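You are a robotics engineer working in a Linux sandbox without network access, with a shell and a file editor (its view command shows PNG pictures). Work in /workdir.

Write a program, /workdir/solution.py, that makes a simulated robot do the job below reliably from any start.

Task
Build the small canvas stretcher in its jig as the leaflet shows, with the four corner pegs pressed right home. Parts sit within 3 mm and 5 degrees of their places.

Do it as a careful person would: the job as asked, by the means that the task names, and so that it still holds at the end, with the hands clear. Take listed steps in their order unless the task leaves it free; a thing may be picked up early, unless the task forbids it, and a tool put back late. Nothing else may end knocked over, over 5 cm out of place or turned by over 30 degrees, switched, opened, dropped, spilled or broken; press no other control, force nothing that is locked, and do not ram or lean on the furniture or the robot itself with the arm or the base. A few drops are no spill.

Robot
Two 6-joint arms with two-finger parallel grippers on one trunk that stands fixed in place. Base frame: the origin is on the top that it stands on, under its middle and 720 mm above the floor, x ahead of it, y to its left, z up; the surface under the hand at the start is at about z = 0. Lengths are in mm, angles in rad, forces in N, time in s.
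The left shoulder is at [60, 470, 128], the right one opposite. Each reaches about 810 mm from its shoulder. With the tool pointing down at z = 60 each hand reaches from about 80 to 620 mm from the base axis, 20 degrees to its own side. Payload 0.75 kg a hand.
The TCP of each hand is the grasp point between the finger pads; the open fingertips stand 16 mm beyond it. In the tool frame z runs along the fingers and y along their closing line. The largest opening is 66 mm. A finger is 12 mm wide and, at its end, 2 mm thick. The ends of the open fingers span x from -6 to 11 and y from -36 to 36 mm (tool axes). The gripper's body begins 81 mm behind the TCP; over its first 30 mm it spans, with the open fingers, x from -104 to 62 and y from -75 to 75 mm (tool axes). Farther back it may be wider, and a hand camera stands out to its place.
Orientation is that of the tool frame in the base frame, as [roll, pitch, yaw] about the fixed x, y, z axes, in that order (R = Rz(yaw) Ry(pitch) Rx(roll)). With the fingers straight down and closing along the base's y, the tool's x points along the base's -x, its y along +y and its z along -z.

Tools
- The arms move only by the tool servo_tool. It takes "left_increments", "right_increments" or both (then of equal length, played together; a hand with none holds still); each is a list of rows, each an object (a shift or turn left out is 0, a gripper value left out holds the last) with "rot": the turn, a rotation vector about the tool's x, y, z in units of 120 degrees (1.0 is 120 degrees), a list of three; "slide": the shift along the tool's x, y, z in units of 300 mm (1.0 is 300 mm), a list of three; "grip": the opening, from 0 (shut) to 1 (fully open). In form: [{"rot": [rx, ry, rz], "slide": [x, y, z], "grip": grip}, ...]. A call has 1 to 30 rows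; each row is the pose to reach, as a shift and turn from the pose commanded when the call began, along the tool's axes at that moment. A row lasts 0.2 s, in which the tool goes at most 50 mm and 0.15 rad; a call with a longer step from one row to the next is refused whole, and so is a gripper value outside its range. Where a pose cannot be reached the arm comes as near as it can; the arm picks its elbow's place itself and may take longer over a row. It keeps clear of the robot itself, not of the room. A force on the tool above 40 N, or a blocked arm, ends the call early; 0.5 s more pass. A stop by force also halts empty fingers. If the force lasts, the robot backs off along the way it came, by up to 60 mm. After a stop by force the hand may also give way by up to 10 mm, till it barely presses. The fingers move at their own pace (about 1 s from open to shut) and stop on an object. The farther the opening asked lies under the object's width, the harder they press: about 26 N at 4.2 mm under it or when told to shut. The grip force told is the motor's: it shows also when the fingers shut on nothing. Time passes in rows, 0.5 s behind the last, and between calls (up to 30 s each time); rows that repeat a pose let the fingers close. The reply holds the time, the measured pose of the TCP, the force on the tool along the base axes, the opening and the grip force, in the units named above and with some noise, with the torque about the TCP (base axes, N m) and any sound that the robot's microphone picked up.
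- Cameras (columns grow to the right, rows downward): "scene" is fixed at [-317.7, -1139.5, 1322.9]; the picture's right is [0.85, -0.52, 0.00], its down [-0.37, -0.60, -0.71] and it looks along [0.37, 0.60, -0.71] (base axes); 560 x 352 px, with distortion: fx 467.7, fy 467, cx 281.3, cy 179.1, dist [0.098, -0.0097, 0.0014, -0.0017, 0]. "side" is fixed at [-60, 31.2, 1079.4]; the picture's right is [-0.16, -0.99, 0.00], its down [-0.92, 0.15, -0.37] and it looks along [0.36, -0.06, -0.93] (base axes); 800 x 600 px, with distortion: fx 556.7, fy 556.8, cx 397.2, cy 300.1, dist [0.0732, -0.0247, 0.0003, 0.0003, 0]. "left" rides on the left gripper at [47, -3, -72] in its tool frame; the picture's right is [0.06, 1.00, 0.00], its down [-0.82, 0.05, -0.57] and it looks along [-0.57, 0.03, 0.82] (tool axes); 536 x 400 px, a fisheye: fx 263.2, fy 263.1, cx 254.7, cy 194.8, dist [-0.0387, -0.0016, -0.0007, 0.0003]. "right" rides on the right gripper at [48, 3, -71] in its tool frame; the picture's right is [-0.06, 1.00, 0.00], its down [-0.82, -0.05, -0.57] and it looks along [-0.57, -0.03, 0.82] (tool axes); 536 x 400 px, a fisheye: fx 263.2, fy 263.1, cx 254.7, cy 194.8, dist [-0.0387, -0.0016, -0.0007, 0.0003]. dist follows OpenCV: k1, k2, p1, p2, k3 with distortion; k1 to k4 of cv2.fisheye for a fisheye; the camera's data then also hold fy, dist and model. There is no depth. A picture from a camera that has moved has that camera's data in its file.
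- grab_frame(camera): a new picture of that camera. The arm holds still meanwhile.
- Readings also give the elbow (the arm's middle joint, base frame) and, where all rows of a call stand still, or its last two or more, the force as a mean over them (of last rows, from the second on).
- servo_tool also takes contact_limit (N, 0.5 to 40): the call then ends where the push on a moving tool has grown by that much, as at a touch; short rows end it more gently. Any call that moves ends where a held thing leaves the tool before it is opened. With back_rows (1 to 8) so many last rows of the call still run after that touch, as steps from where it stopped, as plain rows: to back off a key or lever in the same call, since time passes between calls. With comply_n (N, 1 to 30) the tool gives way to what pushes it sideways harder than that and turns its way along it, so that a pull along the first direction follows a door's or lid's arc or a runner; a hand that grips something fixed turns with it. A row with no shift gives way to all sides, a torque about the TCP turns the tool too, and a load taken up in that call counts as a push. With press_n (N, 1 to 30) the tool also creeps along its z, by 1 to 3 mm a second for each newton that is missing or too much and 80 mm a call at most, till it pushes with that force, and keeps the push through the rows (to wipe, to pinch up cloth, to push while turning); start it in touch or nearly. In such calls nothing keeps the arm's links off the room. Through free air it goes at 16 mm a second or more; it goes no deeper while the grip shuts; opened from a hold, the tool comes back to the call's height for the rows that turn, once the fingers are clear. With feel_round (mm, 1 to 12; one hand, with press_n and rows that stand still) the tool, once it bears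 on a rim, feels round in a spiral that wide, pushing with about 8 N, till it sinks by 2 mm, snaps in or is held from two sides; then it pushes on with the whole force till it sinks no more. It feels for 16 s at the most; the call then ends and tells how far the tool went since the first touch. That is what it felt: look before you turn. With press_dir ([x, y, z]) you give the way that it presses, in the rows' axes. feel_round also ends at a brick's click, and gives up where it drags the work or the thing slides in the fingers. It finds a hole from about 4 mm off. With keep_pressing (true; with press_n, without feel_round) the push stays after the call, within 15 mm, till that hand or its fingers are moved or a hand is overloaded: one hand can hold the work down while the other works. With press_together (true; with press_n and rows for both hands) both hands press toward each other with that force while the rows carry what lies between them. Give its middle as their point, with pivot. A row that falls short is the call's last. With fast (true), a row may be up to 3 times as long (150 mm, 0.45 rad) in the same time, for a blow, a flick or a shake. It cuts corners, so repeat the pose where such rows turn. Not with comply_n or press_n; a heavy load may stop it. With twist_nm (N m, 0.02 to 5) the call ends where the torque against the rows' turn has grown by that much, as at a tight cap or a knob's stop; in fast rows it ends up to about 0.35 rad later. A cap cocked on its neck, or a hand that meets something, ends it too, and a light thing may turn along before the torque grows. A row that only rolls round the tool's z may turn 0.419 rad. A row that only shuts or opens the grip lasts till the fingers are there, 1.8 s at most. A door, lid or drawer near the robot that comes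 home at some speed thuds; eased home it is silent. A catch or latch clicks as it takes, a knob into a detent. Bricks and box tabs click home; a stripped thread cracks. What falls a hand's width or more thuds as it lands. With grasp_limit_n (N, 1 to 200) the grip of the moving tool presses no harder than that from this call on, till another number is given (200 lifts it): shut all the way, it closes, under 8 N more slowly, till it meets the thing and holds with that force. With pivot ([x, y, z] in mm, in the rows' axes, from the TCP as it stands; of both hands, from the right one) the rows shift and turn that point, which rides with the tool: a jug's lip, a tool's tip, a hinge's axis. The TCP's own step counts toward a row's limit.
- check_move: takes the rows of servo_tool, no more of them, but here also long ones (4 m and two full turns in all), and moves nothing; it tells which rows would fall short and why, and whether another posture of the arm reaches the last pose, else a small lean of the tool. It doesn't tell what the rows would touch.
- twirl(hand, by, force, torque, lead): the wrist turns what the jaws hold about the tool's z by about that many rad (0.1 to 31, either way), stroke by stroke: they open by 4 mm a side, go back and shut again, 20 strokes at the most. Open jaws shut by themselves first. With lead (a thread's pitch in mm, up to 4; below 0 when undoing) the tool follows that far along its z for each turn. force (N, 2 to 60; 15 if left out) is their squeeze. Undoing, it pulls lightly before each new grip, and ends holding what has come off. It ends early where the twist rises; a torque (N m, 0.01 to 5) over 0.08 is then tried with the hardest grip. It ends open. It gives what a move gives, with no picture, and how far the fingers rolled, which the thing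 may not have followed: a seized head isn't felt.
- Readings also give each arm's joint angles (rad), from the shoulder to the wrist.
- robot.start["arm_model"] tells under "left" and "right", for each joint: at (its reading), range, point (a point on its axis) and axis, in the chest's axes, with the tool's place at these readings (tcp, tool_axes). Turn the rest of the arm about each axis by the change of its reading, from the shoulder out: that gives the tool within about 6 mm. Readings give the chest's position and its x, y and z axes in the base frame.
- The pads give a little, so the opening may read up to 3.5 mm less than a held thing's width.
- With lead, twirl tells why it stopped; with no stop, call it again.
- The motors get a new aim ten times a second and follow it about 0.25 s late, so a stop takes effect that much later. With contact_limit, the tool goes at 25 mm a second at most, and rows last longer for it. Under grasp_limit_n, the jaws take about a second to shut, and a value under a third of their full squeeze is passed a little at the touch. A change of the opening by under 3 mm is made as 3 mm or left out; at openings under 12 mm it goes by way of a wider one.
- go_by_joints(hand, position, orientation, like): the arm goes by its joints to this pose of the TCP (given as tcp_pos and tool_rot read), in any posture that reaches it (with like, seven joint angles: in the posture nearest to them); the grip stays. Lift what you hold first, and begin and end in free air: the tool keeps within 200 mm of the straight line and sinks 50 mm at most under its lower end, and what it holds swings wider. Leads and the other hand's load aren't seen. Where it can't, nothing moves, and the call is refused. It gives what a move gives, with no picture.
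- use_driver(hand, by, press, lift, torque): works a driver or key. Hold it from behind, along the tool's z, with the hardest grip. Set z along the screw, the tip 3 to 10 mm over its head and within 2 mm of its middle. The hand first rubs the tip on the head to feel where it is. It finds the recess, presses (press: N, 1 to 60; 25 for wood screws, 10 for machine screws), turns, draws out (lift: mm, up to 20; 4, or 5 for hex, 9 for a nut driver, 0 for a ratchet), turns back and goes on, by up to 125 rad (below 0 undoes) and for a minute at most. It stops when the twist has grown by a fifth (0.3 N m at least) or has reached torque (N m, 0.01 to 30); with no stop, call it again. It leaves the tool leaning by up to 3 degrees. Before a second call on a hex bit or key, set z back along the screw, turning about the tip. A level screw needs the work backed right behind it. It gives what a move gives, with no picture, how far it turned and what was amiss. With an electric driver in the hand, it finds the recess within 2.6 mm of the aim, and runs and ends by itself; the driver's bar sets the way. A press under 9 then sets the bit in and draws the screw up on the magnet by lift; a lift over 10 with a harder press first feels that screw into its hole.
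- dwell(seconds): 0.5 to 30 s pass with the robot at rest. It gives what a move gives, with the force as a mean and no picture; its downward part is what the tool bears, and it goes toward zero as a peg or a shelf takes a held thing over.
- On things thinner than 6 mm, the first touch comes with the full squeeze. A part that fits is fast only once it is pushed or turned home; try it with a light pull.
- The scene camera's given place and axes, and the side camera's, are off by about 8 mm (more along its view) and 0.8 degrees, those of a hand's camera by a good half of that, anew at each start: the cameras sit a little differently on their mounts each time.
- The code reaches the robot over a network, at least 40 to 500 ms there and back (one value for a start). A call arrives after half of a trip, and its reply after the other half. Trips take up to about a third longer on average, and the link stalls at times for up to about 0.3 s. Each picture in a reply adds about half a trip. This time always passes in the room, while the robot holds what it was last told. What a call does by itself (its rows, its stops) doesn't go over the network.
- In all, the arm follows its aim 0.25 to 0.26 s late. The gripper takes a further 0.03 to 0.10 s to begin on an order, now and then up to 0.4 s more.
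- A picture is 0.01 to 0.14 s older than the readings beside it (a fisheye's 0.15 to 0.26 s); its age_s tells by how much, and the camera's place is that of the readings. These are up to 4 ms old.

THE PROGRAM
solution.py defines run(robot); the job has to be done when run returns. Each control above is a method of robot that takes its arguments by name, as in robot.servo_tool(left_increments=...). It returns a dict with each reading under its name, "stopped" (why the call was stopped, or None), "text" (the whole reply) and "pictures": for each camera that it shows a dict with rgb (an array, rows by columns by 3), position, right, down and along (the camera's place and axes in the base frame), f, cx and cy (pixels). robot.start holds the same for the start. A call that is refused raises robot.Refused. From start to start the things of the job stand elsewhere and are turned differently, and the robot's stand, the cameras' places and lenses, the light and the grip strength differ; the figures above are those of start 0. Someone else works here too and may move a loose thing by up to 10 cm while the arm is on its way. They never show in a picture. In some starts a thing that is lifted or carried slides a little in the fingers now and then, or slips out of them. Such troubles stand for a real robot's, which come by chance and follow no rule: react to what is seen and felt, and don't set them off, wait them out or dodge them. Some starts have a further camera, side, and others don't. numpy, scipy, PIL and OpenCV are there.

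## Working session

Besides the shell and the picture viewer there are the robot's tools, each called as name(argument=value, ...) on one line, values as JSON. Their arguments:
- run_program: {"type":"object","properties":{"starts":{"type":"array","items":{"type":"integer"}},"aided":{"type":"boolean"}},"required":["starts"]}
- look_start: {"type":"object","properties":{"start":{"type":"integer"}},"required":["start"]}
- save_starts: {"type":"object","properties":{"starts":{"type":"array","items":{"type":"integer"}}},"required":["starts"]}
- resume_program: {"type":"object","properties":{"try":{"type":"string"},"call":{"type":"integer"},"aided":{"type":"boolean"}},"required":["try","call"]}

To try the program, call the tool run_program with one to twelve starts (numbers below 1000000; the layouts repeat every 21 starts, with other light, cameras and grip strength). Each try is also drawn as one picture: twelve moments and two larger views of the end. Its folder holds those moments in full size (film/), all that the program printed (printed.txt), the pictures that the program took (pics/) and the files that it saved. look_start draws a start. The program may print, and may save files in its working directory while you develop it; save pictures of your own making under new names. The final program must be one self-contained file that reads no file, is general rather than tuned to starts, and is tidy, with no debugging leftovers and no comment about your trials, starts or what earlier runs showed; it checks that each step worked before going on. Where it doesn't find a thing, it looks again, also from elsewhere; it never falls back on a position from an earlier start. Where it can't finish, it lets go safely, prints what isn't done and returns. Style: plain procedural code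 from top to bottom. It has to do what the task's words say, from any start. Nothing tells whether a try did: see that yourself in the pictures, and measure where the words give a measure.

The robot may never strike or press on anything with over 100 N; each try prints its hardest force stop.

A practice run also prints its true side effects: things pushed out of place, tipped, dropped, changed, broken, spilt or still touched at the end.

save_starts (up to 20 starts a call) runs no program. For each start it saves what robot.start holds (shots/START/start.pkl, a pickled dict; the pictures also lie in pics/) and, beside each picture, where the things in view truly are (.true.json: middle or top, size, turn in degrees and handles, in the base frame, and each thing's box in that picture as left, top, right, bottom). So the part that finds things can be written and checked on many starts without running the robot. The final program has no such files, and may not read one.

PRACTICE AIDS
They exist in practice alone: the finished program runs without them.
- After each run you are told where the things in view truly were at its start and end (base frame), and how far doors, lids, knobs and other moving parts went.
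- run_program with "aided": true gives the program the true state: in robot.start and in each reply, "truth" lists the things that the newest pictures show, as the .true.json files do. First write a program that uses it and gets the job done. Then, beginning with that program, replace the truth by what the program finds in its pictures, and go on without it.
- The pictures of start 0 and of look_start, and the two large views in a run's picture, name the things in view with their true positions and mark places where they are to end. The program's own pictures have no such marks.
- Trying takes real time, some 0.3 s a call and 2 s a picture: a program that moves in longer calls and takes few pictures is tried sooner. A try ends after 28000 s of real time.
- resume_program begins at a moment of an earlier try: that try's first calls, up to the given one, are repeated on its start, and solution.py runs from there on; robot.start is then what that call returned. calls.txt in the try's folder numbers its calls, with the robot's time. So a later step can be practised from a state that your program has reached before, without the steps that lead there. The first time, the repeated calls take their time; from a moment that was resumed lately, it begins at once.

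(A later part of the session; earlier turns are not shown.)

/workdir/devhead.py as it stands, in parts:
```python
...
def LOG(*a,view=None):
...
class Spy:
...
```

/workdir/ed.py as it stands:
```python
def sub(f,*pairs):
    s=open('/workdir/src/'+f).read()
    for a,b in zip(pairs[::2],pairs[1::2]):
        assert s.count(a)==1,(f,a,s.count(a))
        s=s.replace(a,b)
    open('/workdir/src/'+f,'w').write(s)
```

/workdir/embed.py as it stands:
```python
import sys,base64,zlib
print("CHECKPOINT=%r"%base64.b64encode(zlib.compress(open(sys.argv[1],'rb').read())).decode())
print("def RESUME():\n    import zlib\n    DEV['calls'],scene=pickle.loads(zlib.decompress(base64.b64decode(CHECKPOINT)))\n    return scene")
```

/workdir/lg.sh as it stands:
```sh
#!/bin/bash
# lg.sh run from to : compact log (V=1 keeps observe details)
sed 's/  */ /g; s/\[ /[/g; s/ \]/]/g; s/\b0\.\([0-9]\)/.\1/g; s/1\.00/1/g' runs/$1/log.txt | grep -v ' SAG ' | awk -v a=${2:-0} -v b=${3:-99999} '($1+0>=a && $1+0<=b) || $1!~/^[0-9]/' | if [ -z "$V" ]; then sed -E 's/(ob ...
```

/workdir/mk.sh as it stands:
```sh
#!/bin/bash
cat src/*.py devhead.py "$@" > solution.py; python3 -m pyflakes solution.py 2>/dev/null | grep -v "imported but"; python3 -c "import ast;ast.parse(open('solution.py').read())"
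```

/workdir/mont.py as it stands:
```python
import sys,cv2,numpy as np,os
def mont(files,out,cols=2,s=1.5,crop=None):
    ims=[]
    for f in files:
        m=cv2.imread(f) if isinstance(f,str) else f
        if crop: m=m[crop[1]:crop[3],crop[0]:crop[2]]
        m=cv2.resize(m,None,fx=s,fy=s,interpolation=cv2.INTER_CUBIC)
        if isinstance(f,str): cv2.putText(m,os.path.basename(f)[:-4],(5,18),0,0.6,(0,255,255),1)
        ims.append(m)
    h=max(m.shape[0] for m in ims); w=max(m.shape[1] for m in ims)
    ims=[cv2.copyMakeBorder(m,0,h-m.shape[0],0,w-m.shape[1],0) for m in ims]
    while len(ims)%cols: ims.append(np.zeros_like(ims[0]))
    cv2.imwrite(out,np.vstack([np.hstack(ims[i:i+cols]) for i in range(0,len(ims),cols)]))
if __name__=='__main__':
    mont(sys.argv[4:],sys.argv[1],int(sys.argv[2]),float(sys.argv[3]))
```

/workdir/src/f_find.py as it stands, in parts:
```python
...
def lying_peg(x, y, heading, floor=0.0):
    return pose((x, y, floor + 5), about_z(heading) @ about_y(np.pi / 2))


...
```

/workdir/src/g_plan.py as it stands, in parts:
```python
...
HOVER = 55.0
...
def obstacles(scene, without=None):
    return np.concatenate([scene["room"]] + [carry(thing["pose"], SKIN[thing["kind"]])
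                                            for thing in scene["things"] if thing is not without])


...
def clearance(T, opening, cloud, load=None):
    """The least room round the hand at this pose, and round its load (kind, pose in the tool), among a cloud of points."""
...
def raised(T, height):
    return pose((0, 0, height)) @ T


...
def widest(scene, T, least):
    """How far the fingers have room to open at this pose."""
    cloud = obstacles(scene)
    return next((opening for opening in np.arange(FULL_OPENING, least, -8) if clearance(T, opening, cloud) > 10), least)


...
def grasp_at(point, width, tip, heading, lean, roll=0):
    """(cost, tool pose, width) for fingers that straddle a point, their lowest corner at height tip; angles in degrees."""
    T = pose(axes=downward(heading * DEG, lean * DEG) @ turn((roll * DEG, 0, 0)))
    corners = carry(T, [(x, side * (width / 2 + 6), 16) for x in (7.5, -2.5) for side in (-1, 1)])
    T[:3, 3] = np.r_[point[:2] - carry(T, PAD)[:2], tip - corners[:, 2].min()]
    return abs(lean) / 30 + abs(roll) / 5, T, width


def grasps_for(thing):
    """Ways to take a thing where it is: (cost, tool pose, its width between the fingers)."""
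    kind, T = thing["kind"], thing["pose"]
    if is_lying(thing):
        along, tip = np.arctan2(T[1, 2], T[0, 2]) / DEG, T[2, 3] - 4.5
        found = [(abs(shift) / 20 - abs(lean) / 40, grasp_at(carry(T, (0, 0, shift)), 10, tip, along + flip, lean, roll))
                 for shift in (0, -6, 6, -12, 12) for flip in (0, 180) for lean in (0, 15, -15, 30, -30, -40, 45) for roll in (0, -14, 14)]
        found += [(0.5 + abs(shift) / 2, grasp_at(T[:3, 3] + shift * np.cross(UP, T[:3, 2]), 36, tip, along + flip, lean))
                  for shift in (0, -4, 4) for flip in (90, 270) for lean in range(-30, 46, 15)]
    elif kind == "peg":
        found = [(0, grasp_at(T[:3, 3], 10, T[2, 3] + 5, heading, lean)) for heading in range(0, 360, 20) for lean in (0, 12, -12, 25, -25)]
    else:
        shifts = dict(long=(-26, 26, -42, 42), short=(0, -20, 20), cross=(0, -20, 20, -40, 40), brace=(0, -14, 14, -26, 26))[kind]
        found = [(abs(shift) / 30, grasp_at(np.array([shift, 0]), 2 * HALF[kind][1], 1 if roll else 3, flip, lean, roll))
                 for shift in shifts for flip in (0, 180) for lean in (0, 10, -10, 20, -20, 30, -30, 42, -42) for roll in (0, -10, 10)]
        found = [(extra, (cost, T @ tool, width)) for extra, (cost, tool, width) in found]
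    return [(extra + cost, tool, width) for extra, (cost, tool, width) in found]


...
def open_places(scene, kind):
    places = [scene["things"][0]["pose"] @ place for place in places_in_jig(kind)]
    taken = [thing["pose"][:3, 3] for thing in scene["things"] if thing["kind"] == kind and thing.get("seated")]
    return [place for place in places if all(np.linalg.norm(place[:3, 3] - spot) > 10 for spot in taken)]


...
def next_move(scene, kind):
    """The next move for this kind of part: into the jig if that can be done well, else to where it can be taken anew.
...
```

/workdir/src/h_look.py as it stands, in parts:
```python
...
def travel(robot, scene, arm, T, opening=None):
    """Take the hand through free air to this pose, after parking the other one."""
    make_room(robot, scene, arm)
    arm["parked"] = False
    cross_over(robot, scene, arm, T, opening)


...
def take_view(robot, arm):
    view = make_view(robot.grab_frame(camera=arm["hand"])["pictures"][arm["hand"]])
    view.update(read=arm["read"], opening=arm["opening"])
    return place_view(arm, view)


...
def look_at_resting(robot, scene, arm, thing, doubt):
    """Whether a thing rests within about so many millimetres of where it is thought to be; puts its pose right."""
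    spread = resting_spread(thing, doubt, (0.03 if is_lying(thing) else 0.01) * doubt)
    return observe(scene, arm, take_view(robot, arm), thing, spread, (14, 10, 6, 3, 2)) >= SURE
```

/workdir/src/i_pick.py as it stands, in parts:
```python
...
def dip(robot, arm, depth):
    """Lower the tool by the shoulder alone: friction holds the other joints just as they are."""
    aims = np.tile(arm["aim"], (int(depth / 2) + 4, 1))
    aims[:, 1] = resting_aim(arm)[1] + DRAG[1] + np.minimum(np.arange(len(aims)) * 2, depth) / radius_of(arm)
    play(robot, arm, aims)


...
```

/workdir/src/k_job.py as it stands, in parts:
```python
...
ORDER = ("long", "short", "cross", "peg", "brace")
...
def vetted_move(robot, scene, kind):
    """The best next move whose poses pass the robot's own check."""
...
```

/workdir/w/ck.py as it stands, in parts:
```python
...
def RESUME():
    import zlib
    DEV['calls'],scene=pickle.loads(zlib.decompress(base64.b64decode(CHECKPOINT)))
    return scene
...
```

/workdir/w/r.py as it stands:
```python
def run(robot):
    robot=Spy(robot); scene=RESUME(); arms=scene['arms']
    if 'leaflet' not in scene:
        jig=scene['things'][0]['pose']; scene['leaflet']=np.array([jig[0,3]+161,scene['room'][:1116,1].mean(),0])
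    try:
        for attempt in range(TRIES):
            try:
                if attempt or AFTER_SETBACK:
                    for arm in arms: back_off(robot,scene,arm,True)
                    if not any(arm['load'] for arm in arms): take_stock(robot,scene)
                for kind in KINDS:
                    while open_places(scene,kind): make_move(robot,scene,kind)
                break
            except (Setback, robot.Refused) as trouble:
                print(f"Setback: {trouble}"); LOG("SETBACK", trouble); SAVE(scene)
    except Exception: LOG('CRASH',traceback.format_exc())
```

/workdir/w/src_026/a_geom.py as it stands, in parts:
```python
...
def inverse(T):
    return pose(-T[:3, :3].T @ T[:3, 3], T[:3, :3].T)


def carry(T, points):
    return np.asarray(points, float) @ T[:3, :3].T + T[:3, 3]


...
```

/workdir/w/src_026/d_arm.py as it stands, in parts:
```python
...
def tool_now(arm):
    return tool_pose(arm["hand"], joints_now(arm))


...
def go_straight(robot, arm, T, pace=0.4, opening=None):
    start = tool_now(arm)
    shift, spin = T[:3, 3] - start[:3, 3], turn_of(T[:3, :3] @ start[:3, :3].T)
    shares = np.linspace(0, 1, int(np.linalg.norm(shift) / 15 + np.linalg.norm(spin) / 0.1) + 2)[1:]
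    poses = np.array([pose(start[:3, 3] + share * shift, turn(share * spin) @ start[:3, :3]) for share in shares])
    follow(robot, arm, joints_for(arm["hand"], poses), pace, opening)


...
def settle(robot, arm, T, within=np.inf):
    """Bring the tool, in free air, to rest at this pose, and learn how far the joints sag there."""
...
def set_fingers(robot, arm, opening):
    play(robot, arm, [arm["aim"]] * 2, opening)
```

```bash
cd /workdir; cp src/g_plan.py w/g_plan_roll.py; python3 - <<'E'
from ed import sub
sub('g_plan.py','''grasp_at(carry(T, (0, 0, shift)), 10, tip, along + flip, lean, roll))
                 for shift in (0, -6, 6, -12, 12) for flip in (0, 180) for lean in (0, 15, -15, 30, -30, -40, 45) for roll in (0, -14, 14)]''',
'''grasp_at(carry(T, (0, 0, shift)), 10, tip, along + flip, lean))
                 for shift in (0, -6, 6, -12, 12) for flip in (0, 180) for lean in (0, 15, -15, 30, -30, -40, 45)]''')
E
cat > q6.py <<'E'
import dev
from dev import *
dev.LOG=lambda *a:0
def scene_of(run):
    f=min(glob.glob(f'runs/{run}/s*.pkl'),key=lambda f:int(os.path.basename(f)[1:-4])); n,sc=pickle.load(open(f,'rb'))
    for a in sc['arms']: a.update(failed=[],load=None)
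    return sc
def seat(sc,kinds):
    for kind in kinds:
        for t,p in zip([t for t in sc['things'] if t['kind']==kind],open_places(sc,kind)): t.update(pose=p,seated=True)
lean=lambda T:np.degrees(np.arccos(-T[2,2]*.99999))
def play_kind(scene,kind):
    out=[]
    try:
        n=0
        while open_places(scene,kind) and n<14:
            n+=1; m=next_move(scene,kind); p=m['thing']['pose'][:2,3]; m['thing']['pose']=m['goal']; m['thing']['seated']=m['seating']
            if not m['seating'] or m['cost']>2: out.append('%d,%d %s c%.1f w%d l%d/%d%s'%(*p,m['arm']['hand'][0],m['cost'],m['width'],lean(m['pick']),lean(m['put']),'' if m['seating'] else '>%d,%d,%d'%tuple(m['goal'][:3,3])))
    except Setback as e: out.append('!!!!'+str(e))
    return out
if __name__=='__main__':
  for run in sys.argv[1:]:
    sc=scene_of(run); seat(sc,ORDER[:3]); t0=time.time()
    if run=='026_start23': min((t for t in sc['things'] if t['kind']=='peg'),key=lambda t:abs(t['pose'][1,3]+177))['pose']=lying_peg(632,-297,1.4)
    print(run,' | '.join(play_kind(sc,'peg')),'t%.0f'%(time.time()-t0),flush=True)
E
(python3 q6.py 025_start{1,6,20,24} 026_start{21,23,25,26} > w/o1.txt &  python3 q6.py 026_start{28,29,30,31,32,33,34,35} > w/o2.txt; wait); cat w/o1.txt w/o2.txt
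```

```text
025_start1 367,-299 r c3.0 w10 l30/60>100,162,18 | 494,-244 r c3.4 w10 l30/60>100,-157,18 | 500,-286 r c3.6 w10 l30/59>100,-157,18 | 522,-392 r c3.7 w10 l30/60>268,1,48 t54
025_start6 520,-316 r c2.6 w10 l45/45>180,237,18 | 582,-276 r c10.1 w36 l30/30>540,-362,5 | 540,-362 r c3.6 w10 l30/60>272,-2,48 t25
025_start20 562,-316 r c2.4 w10 l40/50>180,240,18 | 523,-280 r c2.8 w10 l30/59>271,0,48 | 517,-435 r c3.4 w10 l30/60>271,0,48 | 404,-367 r c6.0 w36 l15/15>420,-479,5 | 420,-479 r c2.2 w10 l40/50>100,-79,18 t25
025_start24 507,-295 r c2.3 w10 l40/50>180,239,18 | 529,-347 r c3.0 w10 l30/60>100,199,18 | 463,-211 r c4.0 w10 l30/60>60,-120,18 t11
026_start21 551,-362 r c2.6 w10 l45/44>220,191,18 | 541,-428 r c2.9 w10 l30/60>100,-128,18 | 490,-281 r c3.2 w10 l30/59>310,-48,48 | !!!!no way was found to take a corner peg t51
026_start23 377,-328 r c3.1 w10 l45/45>100,-208,18 | 508,-312 r c3.3 w10 l30/60>100,-208,18 | 505,-265 r c4.0 w10 l30/60>100,191,18 | !!!!no way was found to take a corner peg t13
026_start25 365,-453 r c2.1 w10 l40/50>180,241,18 | !!!!no way was found to take a corner peg t6
026_start26 501,-470 r c3.7 w10 l30/60>100,199,18 | 498,-306 r c3.7 w10 l30/60>100,199,18 | 553,-263 r c8.6 w36 l30/30>540,-360,5 | 540,-360 r c3.8 w10 l30/60>301,0,48 t25
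026_start28 535,-419 r c2.5 w10 l40/49>180,240,18 | 474,-280 r c6.6 w10 l0/0>540,-359,5 | 540,-359 r c3.5 w10 l30/60>268,0,48 | 407,-342 r c7.9 w36 l15/15>420,-479,5 | 420,-479 r c2.1 w10 l40/50>220,-239,18 | !!!!no way was found to take a corner peg t34
026_start29 605,-358 r c2.6 w10 l45/45>100,-160,18 | 570,-307 r c2.9 w10 l30/60>100,-160,18 | 476,-283 r c3.4 w10 l45/45>140,239,18 | 442,-180 r c7.8 w36 l0/0>540,-240,5 | 540,-240 r c3.3 w10 l30/60>264,0,48 t38
026_start30 351,-253 r c2.3 w10 l40/50>60,198,18 | 400,-378 r c2.4 w10 l30/60>380,-241,18 | 529,-288 r c2.9 w10 l30/60>259,-1,48 t20
026_start31 306,-490 r c2.4 w10 l40/50>180,238,18 | 506,-333 r c3.0 w10 l30/60>311,-1,48 | 497,-422 r c3.9 w10 l30/60>311,-1,48 t19
026_start32 318,-268 r c2.2 w10 l40/50>100,160,18 | 374,-443 r c3.6 w10 l30/59>100,-159,18 | 446,-451 r c4.0 w10 l30/59>100,200,18 t14
026_start33 541,-407 r c2.9 w10 l30/59>100,-203,18 | 488,-256 r c3.1 w10 l30/60>140,-283,18 | 552,-323 r c5.7 w36 l0/0>540,-403,5 | 540,-403 r c3.5 w10 l30/60>229,-45,48 | 605,-355 r c7.0 w36 l30/30>540,-483,5 | 540,-483 r c3.5 w10 l30/60>229,-45,48 t63
026_start34 518,-439 r c3.2 w10 l45/45>180,240,18 | 560,-271 r c3.4 w10 l30/59>100,200,18 | 533,-330 r c3.6 w10 l30/59>268,0,48 | 492,-243 r c3.6 w10 l30/59>268,0,48 t63
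026_start35 421,-422 r c2.3 w10 l40/50>180,243,18 | 585,-393 r c2.9 w10 l30/59>100,203,18 | 519,-330 r c3.7 w10 l30/59>266,2,48 | 492,-384 r c4.1 w10 l30/59>266,2,48 t27
```

```bash
cd /workdir; cp w/g_plan_roll.py src/g_plan.py; cat > w/x.py <<'E'
def shot(robot,arm,tag):
    v=take_view(robot,arm); tr=[t['centre']+[t['yaw'],t['tilt']] for t in DEV['last'].get('truth',[]) if t['name']=='corner peg' and t['centre'][0]>560]
    T=tool_now(arm)
    tips=carry(T,[(x,s*arm['opening']/2,16) for s in (-1,1) for x in (7.5,-2.5)])
    LOG(tag,arm['opening'],arm['force'],tr,'tips',tips.round(1).tolist(),view=v)
def run(robot):
    robot=Spy(robot); scene=RESUME()
    try:
        move=vetted_move(robot,scene,'peg'); arm=move['arm']; thing=move['thing']
        LOG('target',move['pick'][:3].round(2).tolist(),move['opening'],thing['pose'][:3].round(2).tolist())
        hover = raised(move["pick"], HOVER)
        travel(robot, scene, arm, hover, widest(scene, hover, move["opening"])); settle(robot, arm, hover)
        relative = inverse(thing["pose"]) @ move["pick"]
        look_at_resting(robot, scene, arm, thing, 4)
        target = thing["pose"] @ relative
        go_straight(robot, arm, raised(target, 24), 0.4, move["opening"]); settle(robot, arm, raised(target, 24), 2)
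        look_at_resting(robot, scene, arm, thing, 2)
        go_straight(robot, arm, target, 0.2); shot(robot,arm,'down')
        for k in range(3):
            dip(robot,arm,3); shot(robot,arm,'dip')
        for o in (22,17,13,0):
            set_fingers(robot,arm,o); shot(robot,arm,'close')
    except Exception: LOG('CRASH',traceback.format_exc())
E
python3 embed.py runs/026_start21/s447.pkl > w/ck.py; ./mk.sh w/ck.py w/x.py
```

```text
(no output)
```

resume_program(try="026_start21", call=447, aided=true)

```text
start 21: the program ran to its end; ended at 835 s after 25 calls; force stops 0; side effects: none; picture: runs/029_start21/film.png
truly, at the start (base frame, mm): long stretcher bar middle [310.0, 165.0, 17.0], turned 2.0 degrees; short stretcher bar middle [366.0, 280.0, 17.0], turned -1.0 degrees; long stretcher bar middle [314.0, 225.0, 17.0], turned 3.0 degrees; short stretcher bar middle [324.0, -264.0, 17.0], turned 7.0 degrees; cross bar middle [346.0, 344.0, 9.0], turned 177.0 degrees; small mitred brace middle [83.0, -262.0, 6.0], turned 141.0 degrees; small mitred brace middle [230.0, -424.0, 6.0], turned 112.0 degrees; small mitred brace middle [299.0, -389.0, 6.0], turned -89.0 degrees; small mitred brace middle [363.0, -403.0, 6.0], turned 91.0 degrees; corner peg middle [487.0, -279.0, 5.0], turned -119.0 degrees; corner peg middle [604.0, -276.0, 5.0], turned 166.0 degrees; corner peg middle [549.0, -361.0, 5.0], turned 164.0 degrees; corner peg middle [540.0, -427.0, 5.0], turned 55.0 degrees; green paint pot middle [323.0, 491.0, 28.0], turned -90.0 degrees; oil bottle middle [403.0, 563.0, 37.0], turned -90.0 degrees; red paint pot middle [323.0, 563.0, 28.0], turned -90.0 degrees
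truly, at the end (base frame, mm): long stretcher bar middle [433.0, -50.0, 29.0], turned 90.0 degrees; short stretcher bar middle [328.0, 85.0, 29.0], turned 0.0 degrees; long stretcher bar middle [223.0, -50.0, 29.0], turned -90.0 degrees; short stretcher bar middle [328.0, -185.0, 29.0], turned 180.0 degrees; cross bar middle [329.0, -50.0, 21.0], turned 0.0 degrees; small mitred brace middle [83.0, -262.0, 6.0], turned 141.0 degrees; small mitred brace middle [230.0, -424.0, 6.0], turned 112.0 degrees; small mitred brace middle [299.0, -389.0, 6.0], turned -89.0 degrees; small mitred brace middle [363.0, -403.0, 6.0], turned 91.0 degrees; corner peg middle [487.0, -279.0, 5.0], turned -119.0 degrees; corner peg middle [695.0, -280.0, 5.0], turned 0.0 degrees; corner peg middle [223.0, 85.0, 30.0], turned -134.0 degrees; corner peg middle [223.0, -185.0, 30.0], turned -158.0 degrees; peg block middle [433.0, -385.0, 9.0], turned -90.0 degrees; green paint pot middle [323.0, 491.0, 28.0], turned -90.0 degrees; orange paint pot middle [243.0, 491.0, 28.0], turned -90.0 degrees
```

```bash
cd /workdir; V=1 W=330 ./lg.sh 029_start21; python3 - <<'E'
from mont import mont
mont(['runs/029_start21/v%03d.jpg'%n for n in range(3,11)],'w/m.png',4,1.3,(350,180,720,520))
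E
```

```text
449 0 target [[.19, .9, .39, 600.64], [.74, -.39, .54, -286.5], [.64, .19, -.74, 16.04]] 28 [[-.0, -.97, .25, 605.81], [-.0, .25, .97, -278.13], [-1.0, .0, -.0, 5.0]]
453 817 observe peg pe:61/.97/.95 ji:117/1/1 cam [1.27 -1.43 -3.04 .44 -.11 .67] thing [0. -1.14 3.4 -.13 0. -0.] #1
456 822 observe peg pe:64/.00/.09 cam [-.35 -.22 -.32 .03 -.12 0.] thing [-0. -0. -0. -0. 0. 0.] #2
458 824 down 27.50 [.5 -.2 -.8] [[695.0, -280.0, 5.0, .0, 90]] tips [[598.5, -264.3, 8.1], [596.6, -271.8, 1.7], [623.2, -275.1, 13.3], [621.4, -282.5, 6.9]] #3
460 826 dip 27.80 [-3.9 -1.2 3.6] [[695.0, -280.0, 5.0, .0, 90]] tips [[598.4, -264.2, 7.7], [596.5, -271.6, 1.3], [623.5, -275.0, 12.9], [621.6, -282.5, 6.5]] #4
462 828 dip 27.50 [-.5 -1.2 3.6] [[695.0, -280.0, 5.0, .0, 90]] tips [[598.9, -264.0, 7.7], [597.0, -271.4, 1.3], [623.6, -274.8, 13.0], [621.8, -282.2, 6.5]] #5
464 830 dip 27.30 [-3.1 -.4 3.9] [[695.0, -280.0, 5.0, .0, 90]] tips [[598.9, -264.0, 7.8], [597.0, -271.4, 1.3], [623.5, -274.8, 12.9], [621.6, -282.2, 6.5]] #6
466 831 close 22.60 [-4.9 -.8 4.1] [[695.0, -280.0, 5.0, .0, 90]] tips [[599.8, -264.7, 7.6], [597.9, -272.1, 1.2], [620.2, -273.5, 11.8], [618.3, -280.9, 5.3]] #7
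468 832 close 17.70 [-3.2 -1. 4.6] [[695.0, -280.0, 5.0, .0, 90]] tips [[601.9, -265.2, 7.6], [600.0, -272.6, 1.2], [617.8, -272.1, 10.8], [615.9, -279.5, 4.4]] #8
470 833 close 12.80 [-3.1 -.9 4.8] [[695.0, -280.0, 5.0, .0, 90]] tips [[604.1, -266.0, 7.6], [602.2, -273.4, 1.2], [615.6, -270.9, 10.0], [613.7, -278.3, 3.5]] #9
472 835 close .00 [-1.7 -.2 1.7] [[695.0, -280.0, 5.0, .0, 90]] tips [[610.1, -269.3, 7.9], [608.2, -276.7, 1.5], [610.1, -269.3, 7.9], [608.2, -276.7, 1.5]] #10
```

View /workdir/w/m.png

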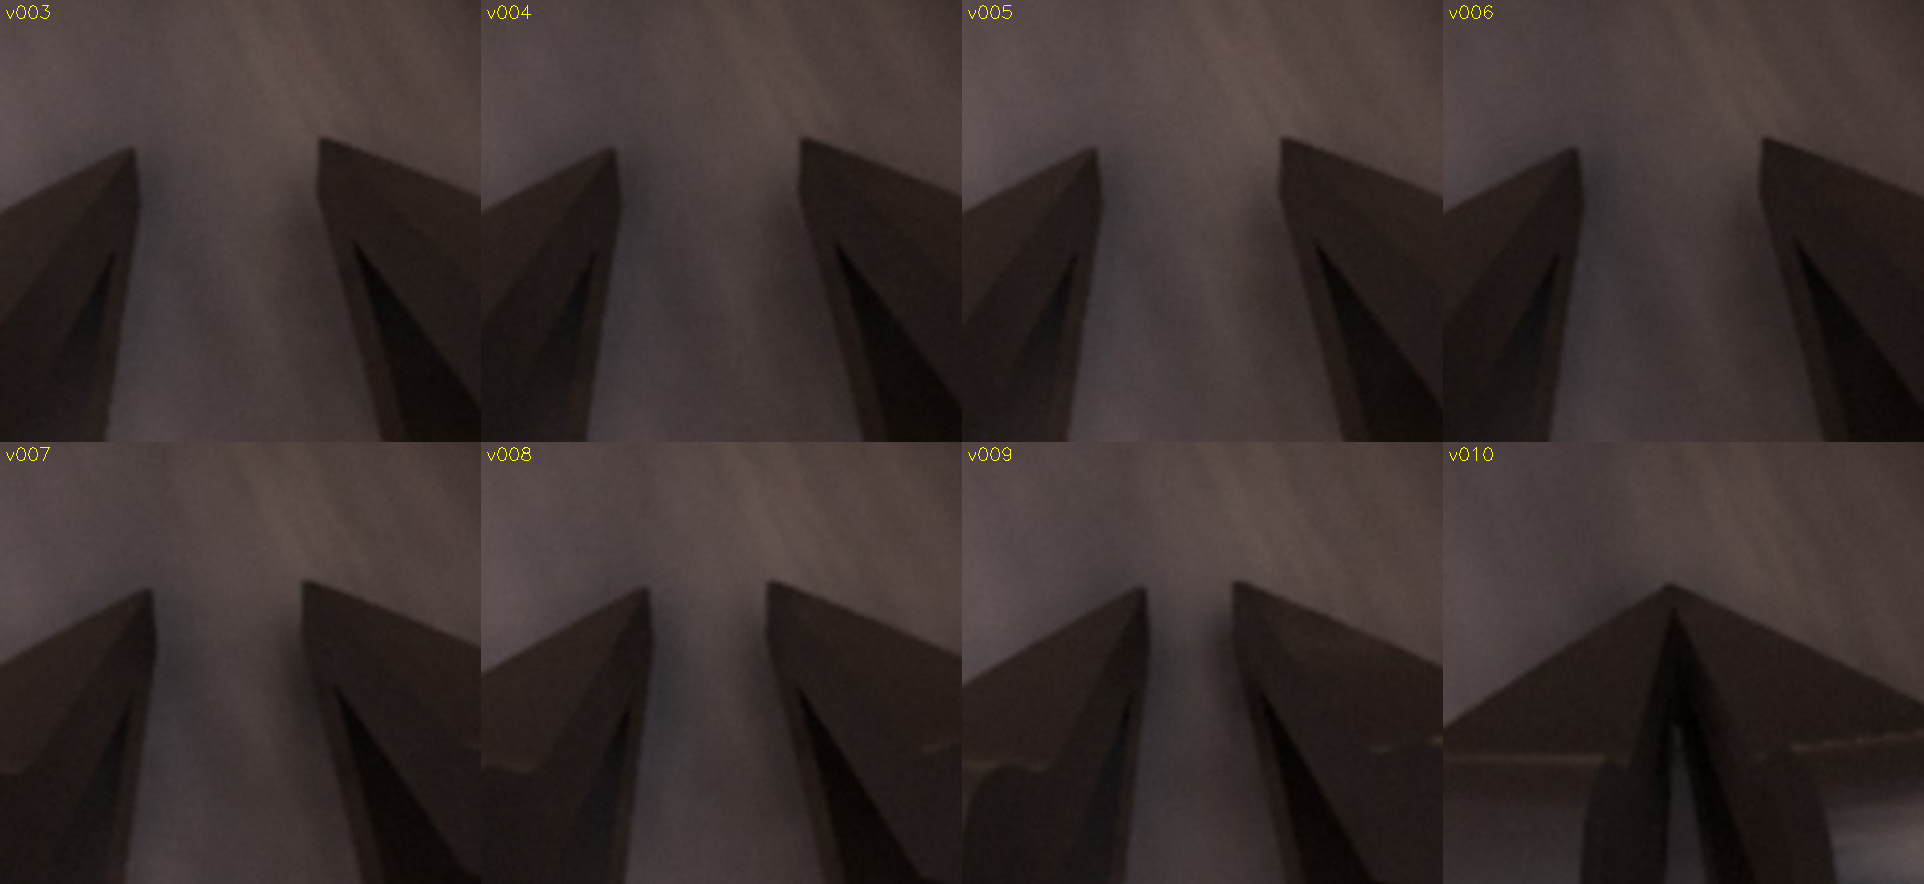

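```bash
cd /workdir; python3 - <<'E'
s=open('w/x.py').read()
a=s.index("        look_at_resting(robot, scene, arm, thing, 4)"); b=s.index("    except Exception")
s=s[:a]+'''        look_at_resting(robot, scene, arm, thing, 4)
        target = thing["pose"] @ relative
        for h in (55,47,39,31,24):
            go_straight(robot, arm, raised(target, h), 0.4, move["opening"]); shot(robot,arm,'h%d'%h)
            LOG('room',clearance(tool_now(arm),arm['opening'],obstacles(scene)))
        for k in range(3):
            set_fingers(robot,arm,move['opening']); shot(robot,arm,'rest')
'''+s[b:]
open('w/x.py','w').write(s)
E
./mk.sh w/ck.py w/x.py; ./lg.sh 026_start23 618 675 | cut -c1-160
```

```text
622 1228 observe peg pe:17/1/1 thing [.05 -.31 -.31 -1.54 -.46 -0.] #122
622 1228 seated? [.05 -.31 -.31 -1.54 -.46 -0.]
624 1228 MOVE brace right [322.09 -350.07 -.15] [400.22 -114.79 30.] True 0 0 .50
628 1236 observe brace br:145/1/1 thing [-.64 -.66 -.01 0. -0. -.07] #123
631 1245 at grasp [-.78 .76 -.74] [1.9 .2 -1.7]
632 1246 closed [.06 .63 -1.] [2.9 .5 -2.2] .00
632 1246 SETBACK the part is not in the fingers
671 1296 brace 1.09 [283. -415. -0.] 1
671 1296 stock [] -> [('brace', ([283., -415., -0.]))]
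673 1296 MOVE brace right [282.66 -414.63 -.02] [400.22 -114.79 30.] True 0 0 .51
```

resume_program(try="026_start21", call=447, aided=true)

```text
start 21: the program ran to its end; ended at 830 s after 22 calls; force stops 0; side effects: none; picture: runs/030_start21/film.png
truly, at the start (base frame, mm): long stretcher bar middle [310.0, 165.0, 17.0], turned 2.0 degrees; short stretcher bar middle [366.0, 280.0, 17.0], turned -1.0 degrees; long stretcher bar middle [314.0, 225.0, 17.0], turned 3.0 degrees; short stretcher bar middle [324.0, -264.0, 17.0], turned 7.0 degrees; cross bar middle [346.0, 344.0, 9.0], turned 177.0 degrees; small mitred brace middle [83.0, -262.0, 6.0], turned 141.0 degrees; small mitred brace middle [230.0, -424.0, 6.0], turned 112.0 degrees; small mitred brace middle [299.0, -389.0, 6.0], turned -89.0 degrees; small mitred brace middle [363.0, -403.0, 6.0], turned 91.0 degrees; corner peg middle [487.0, -279.0, 5.0], turned -119.0 degrees; corner peg middle [604.0, -276.0, 5.0], turned 166.0 degrees; corner peg middle [549.0, -361.0, 5.0], turned 164.0 degrees; corner peg middle [540.0, -427.0, 5.0], turned 55.0 degrees; green paint pot middle [323.0, 491.0, 28.0], turned -90.0 degrees; oil bottle middle [403.0, 563.0, 37.0], turned -90.0 degrees; red paint pot middle [323.0, 563.0, 28.0], turned -90.0 degrees
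truly, at the end (base frame, mm): long stretcher bar middle [433.0, -50.0, 29.0], turned 90.0 degrees; short stretcher bar middle [328.0, 85.0, 29.0], turned 0.0 degrees; long stretcher bar middle [223.0, -50.0, 29.0], turned -90.0 degrees; short stretcher bar middle [328.0, -185.0, 29.0], turned 180.0 degrees; cross bar middle [329.0, -50.0, 21.0], turned 0.0 degrees; small mitred brace middle [83.0, -262.0, 6.0], turned 141.0 degrees; small mitred brace middle [230.0, -424.0, 6.0], turned 112.0 degrees; small mitred brace middle [299.0, -389.0, 6.0], turned -89.0 degrees; small mitred brace middle [363.0, -403.0, 6.0], turned 91.0 degrees; corner peg middle [487.0, -279.0, 5.0], turned -119.0 degrees; corner peg middle [695.0, -280.0, 5.0], turned 0.0 degrees; corner peg middle [223.0, 85.0, 30.0], turned -134.0 degrees; corner peg middle [223.0, -185.0, 30.0], turned -158.0 degrees; peg block middle [433.0, -385.0, 9.0], turned -90.0 degrees; green paint pot middle [323.0, 491.0, 28.0], turned -90.0 degrees; orange paint pot middle [243.0, 491.0, 28.0], turned -90.0 degrees
```

```bash
cd /workdir; ls; wc -l src/*; cat mk.sh rs.sh lg.sh; V=1 W=330 ./lg.sh 030_start21 | tail -40
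```

```text
an3.py
ba.py
ba2.py
cal.py
crop.py
dev.py
devhead.py
e2.py
e3.py
e4.py
ed.py
embed.py
ev.sh
fing.py
fing2.py
k2.py
kfit.py
kin.py
lg.sh
mk.sh
mont.py
pics
q1.py
q2.py
q3.py
q4.py
q5.py
q6.py
rect.py
rs.sh
runs
shots
solution.py
src
st1.py
start0
t1.py
t2.py
t3.py
t4.py
t5.py
t6.py
t7.py
t8.py
t9.py
w
x1.py
x2.py
x3.py
x4.py
x5.py
x6.py
x7.py
x8.py
    64 src/a_geom.py
    80 src/b_shapes.py
   155 src/c_edges.py
   189 src/d_arm.py
   176 src/e_fit.py
   261 src/f_find.py
   385 src/g_plan.py
   257 src/h_look.py
   132 src/i_pick.py
   134 src/j_seat.py
   104 src/k_job.py
  1937 total
#!/bin/bash
cat src/*.py devhead.py "$@" > solution.py; python3 -m pyflakes solution.py 2>/dev/null | grep -v "imported but"; python3 -c "import ast;ast.parse(open('solution.py').read())"
#!/bin/bash
# rs.sh pkl after_setback kinds tries
python3 embed.py runs/$1.pkl > w/ck.py; echo "AFTER_SETBACK=$2; KINDS='${3:-peg}'.split(); TRIES=${4:-4}" >> w/ck.py; ./mk.sh w/ck.py w/r.py
#!/bin/bash
# lg.sh run from to : compact log (V=1 keeps observe details)
sed 's/  */ /g; s/\[ /[/g; s/ \]/]/g; s/\b0\.\([0-9]\)/.\1/g; s/1\.00/1/g' runs/$1/log.txt | grep -v ' SAG ' | awk -v a=${2:-0} -v b=${3:-99999} '($1+0>=a && $1+0<=b) || $1!~/^[0-9]/' | if [ -z "$V" ]; then sed -E 's/(observe [a-z]+ [^ ]+) .* (thing .*)/\1 \2/; s/ goal \[.*//; /SAVED/d; /^ *[~^]+$/d'; else cat; fi | cut -c1-${W:-200}
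449 0 target [[.19, .9, .39, 600.64], [.74, -.39, .54, -286.5], [.64, .19, -.74, 16.04]] 28 [[-.0, -.97, .25, 605.81], [-.0, .25, .97, -278.13], [-1.0, .0, -.0, 5.0]]
453 816 observe peg pe:60/.93/.81 ji:120/.99/1 cam [1.02 -1.32 -1.99 .36 -.3 .75] thing [-.01 -.38 3.61 .23 -0. 0.] #1
455 818 h55 27.50 [3.3 .7 .7] [[604.0, -276.0, 5.0, 166.0, 90]] tips [[599.6, -264.4, 63.5], [597.7, -271.8, 57.1], [624.2, -275.4, 68.9], [622.3, -282.8, 62.5]] #2
455 818 room 24.24
457 820 h47 27.50 [0. .1 -1.3] [[604.0, -276.0, 5.0, 166.0, 90]] tips [[598.9, -264.0, 54.1], [596.9, -271.4, 47.7], [623.5, -275.0, 59.3], [621.6, -282.4, 52.9]] #3
457 820 room 25.67
459 822 h39 27.50 [.5 1. -.7] [[695.0, -280.0, 5.0, .0, 90]] tips [[599.0, -265.4, 46.1], [597.1, -272.8, 39.8], [623.6, -276.4, 51.6], [621.7, -283.8, 45.2]] #4
459 822 room 26.90
461 824 h31 27.50 [.4 .2 0.] [[695.0, -280.0, 5.0, .0, 90]] tips [[598.6, -264.0, 38.2], [596.7, -271.4, 31.8], [623.3, -274.8, 43.6], [621.4, -282.3, 37.2]] #5
461 824 room 21.69
463 826 h24 27.50 [.3 1.1 -1.1] [[695.0, -280.0, 5.0, .0, 90]] tips [[599.0, -264.7, 31.5], [597.1, -272.1, 25.1], [623.7, -275.6, 36.8], [621.8, -283.0, 30.4]] #6
463 826 room 15.54
465 827 rest 27.50 [1.2 -.8 .4] [[695.0, -280.0, 5.0, .0, 90]] tips [[598.5, -264.5, 31.5], [596.5, -271.9, 25.1], [623.2, -275.4, 36.8], [621.2, -282.8, 30.4]] #7
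467 828 rest 27.50 [.3 .6 -.4] [[695.0, -280.0, 5.0, .0, 90]] tips [[598.5, -264.4, 31.5], [596.5, -271.8, 25.1], [623.2, -275.3, 36.8], [621.2, -282.7, 30.4]] #8
469 830 rest 27.50 [.8 .2 -.4] [[695.0, -280.0, 5.0, .0, 90]] tips [[598.5, -264.4, 31.5], [596.5, -271.8, 25.1], [623.2, -275.3, 36.8], [621.2, -282.7, 30.4]] #9
```

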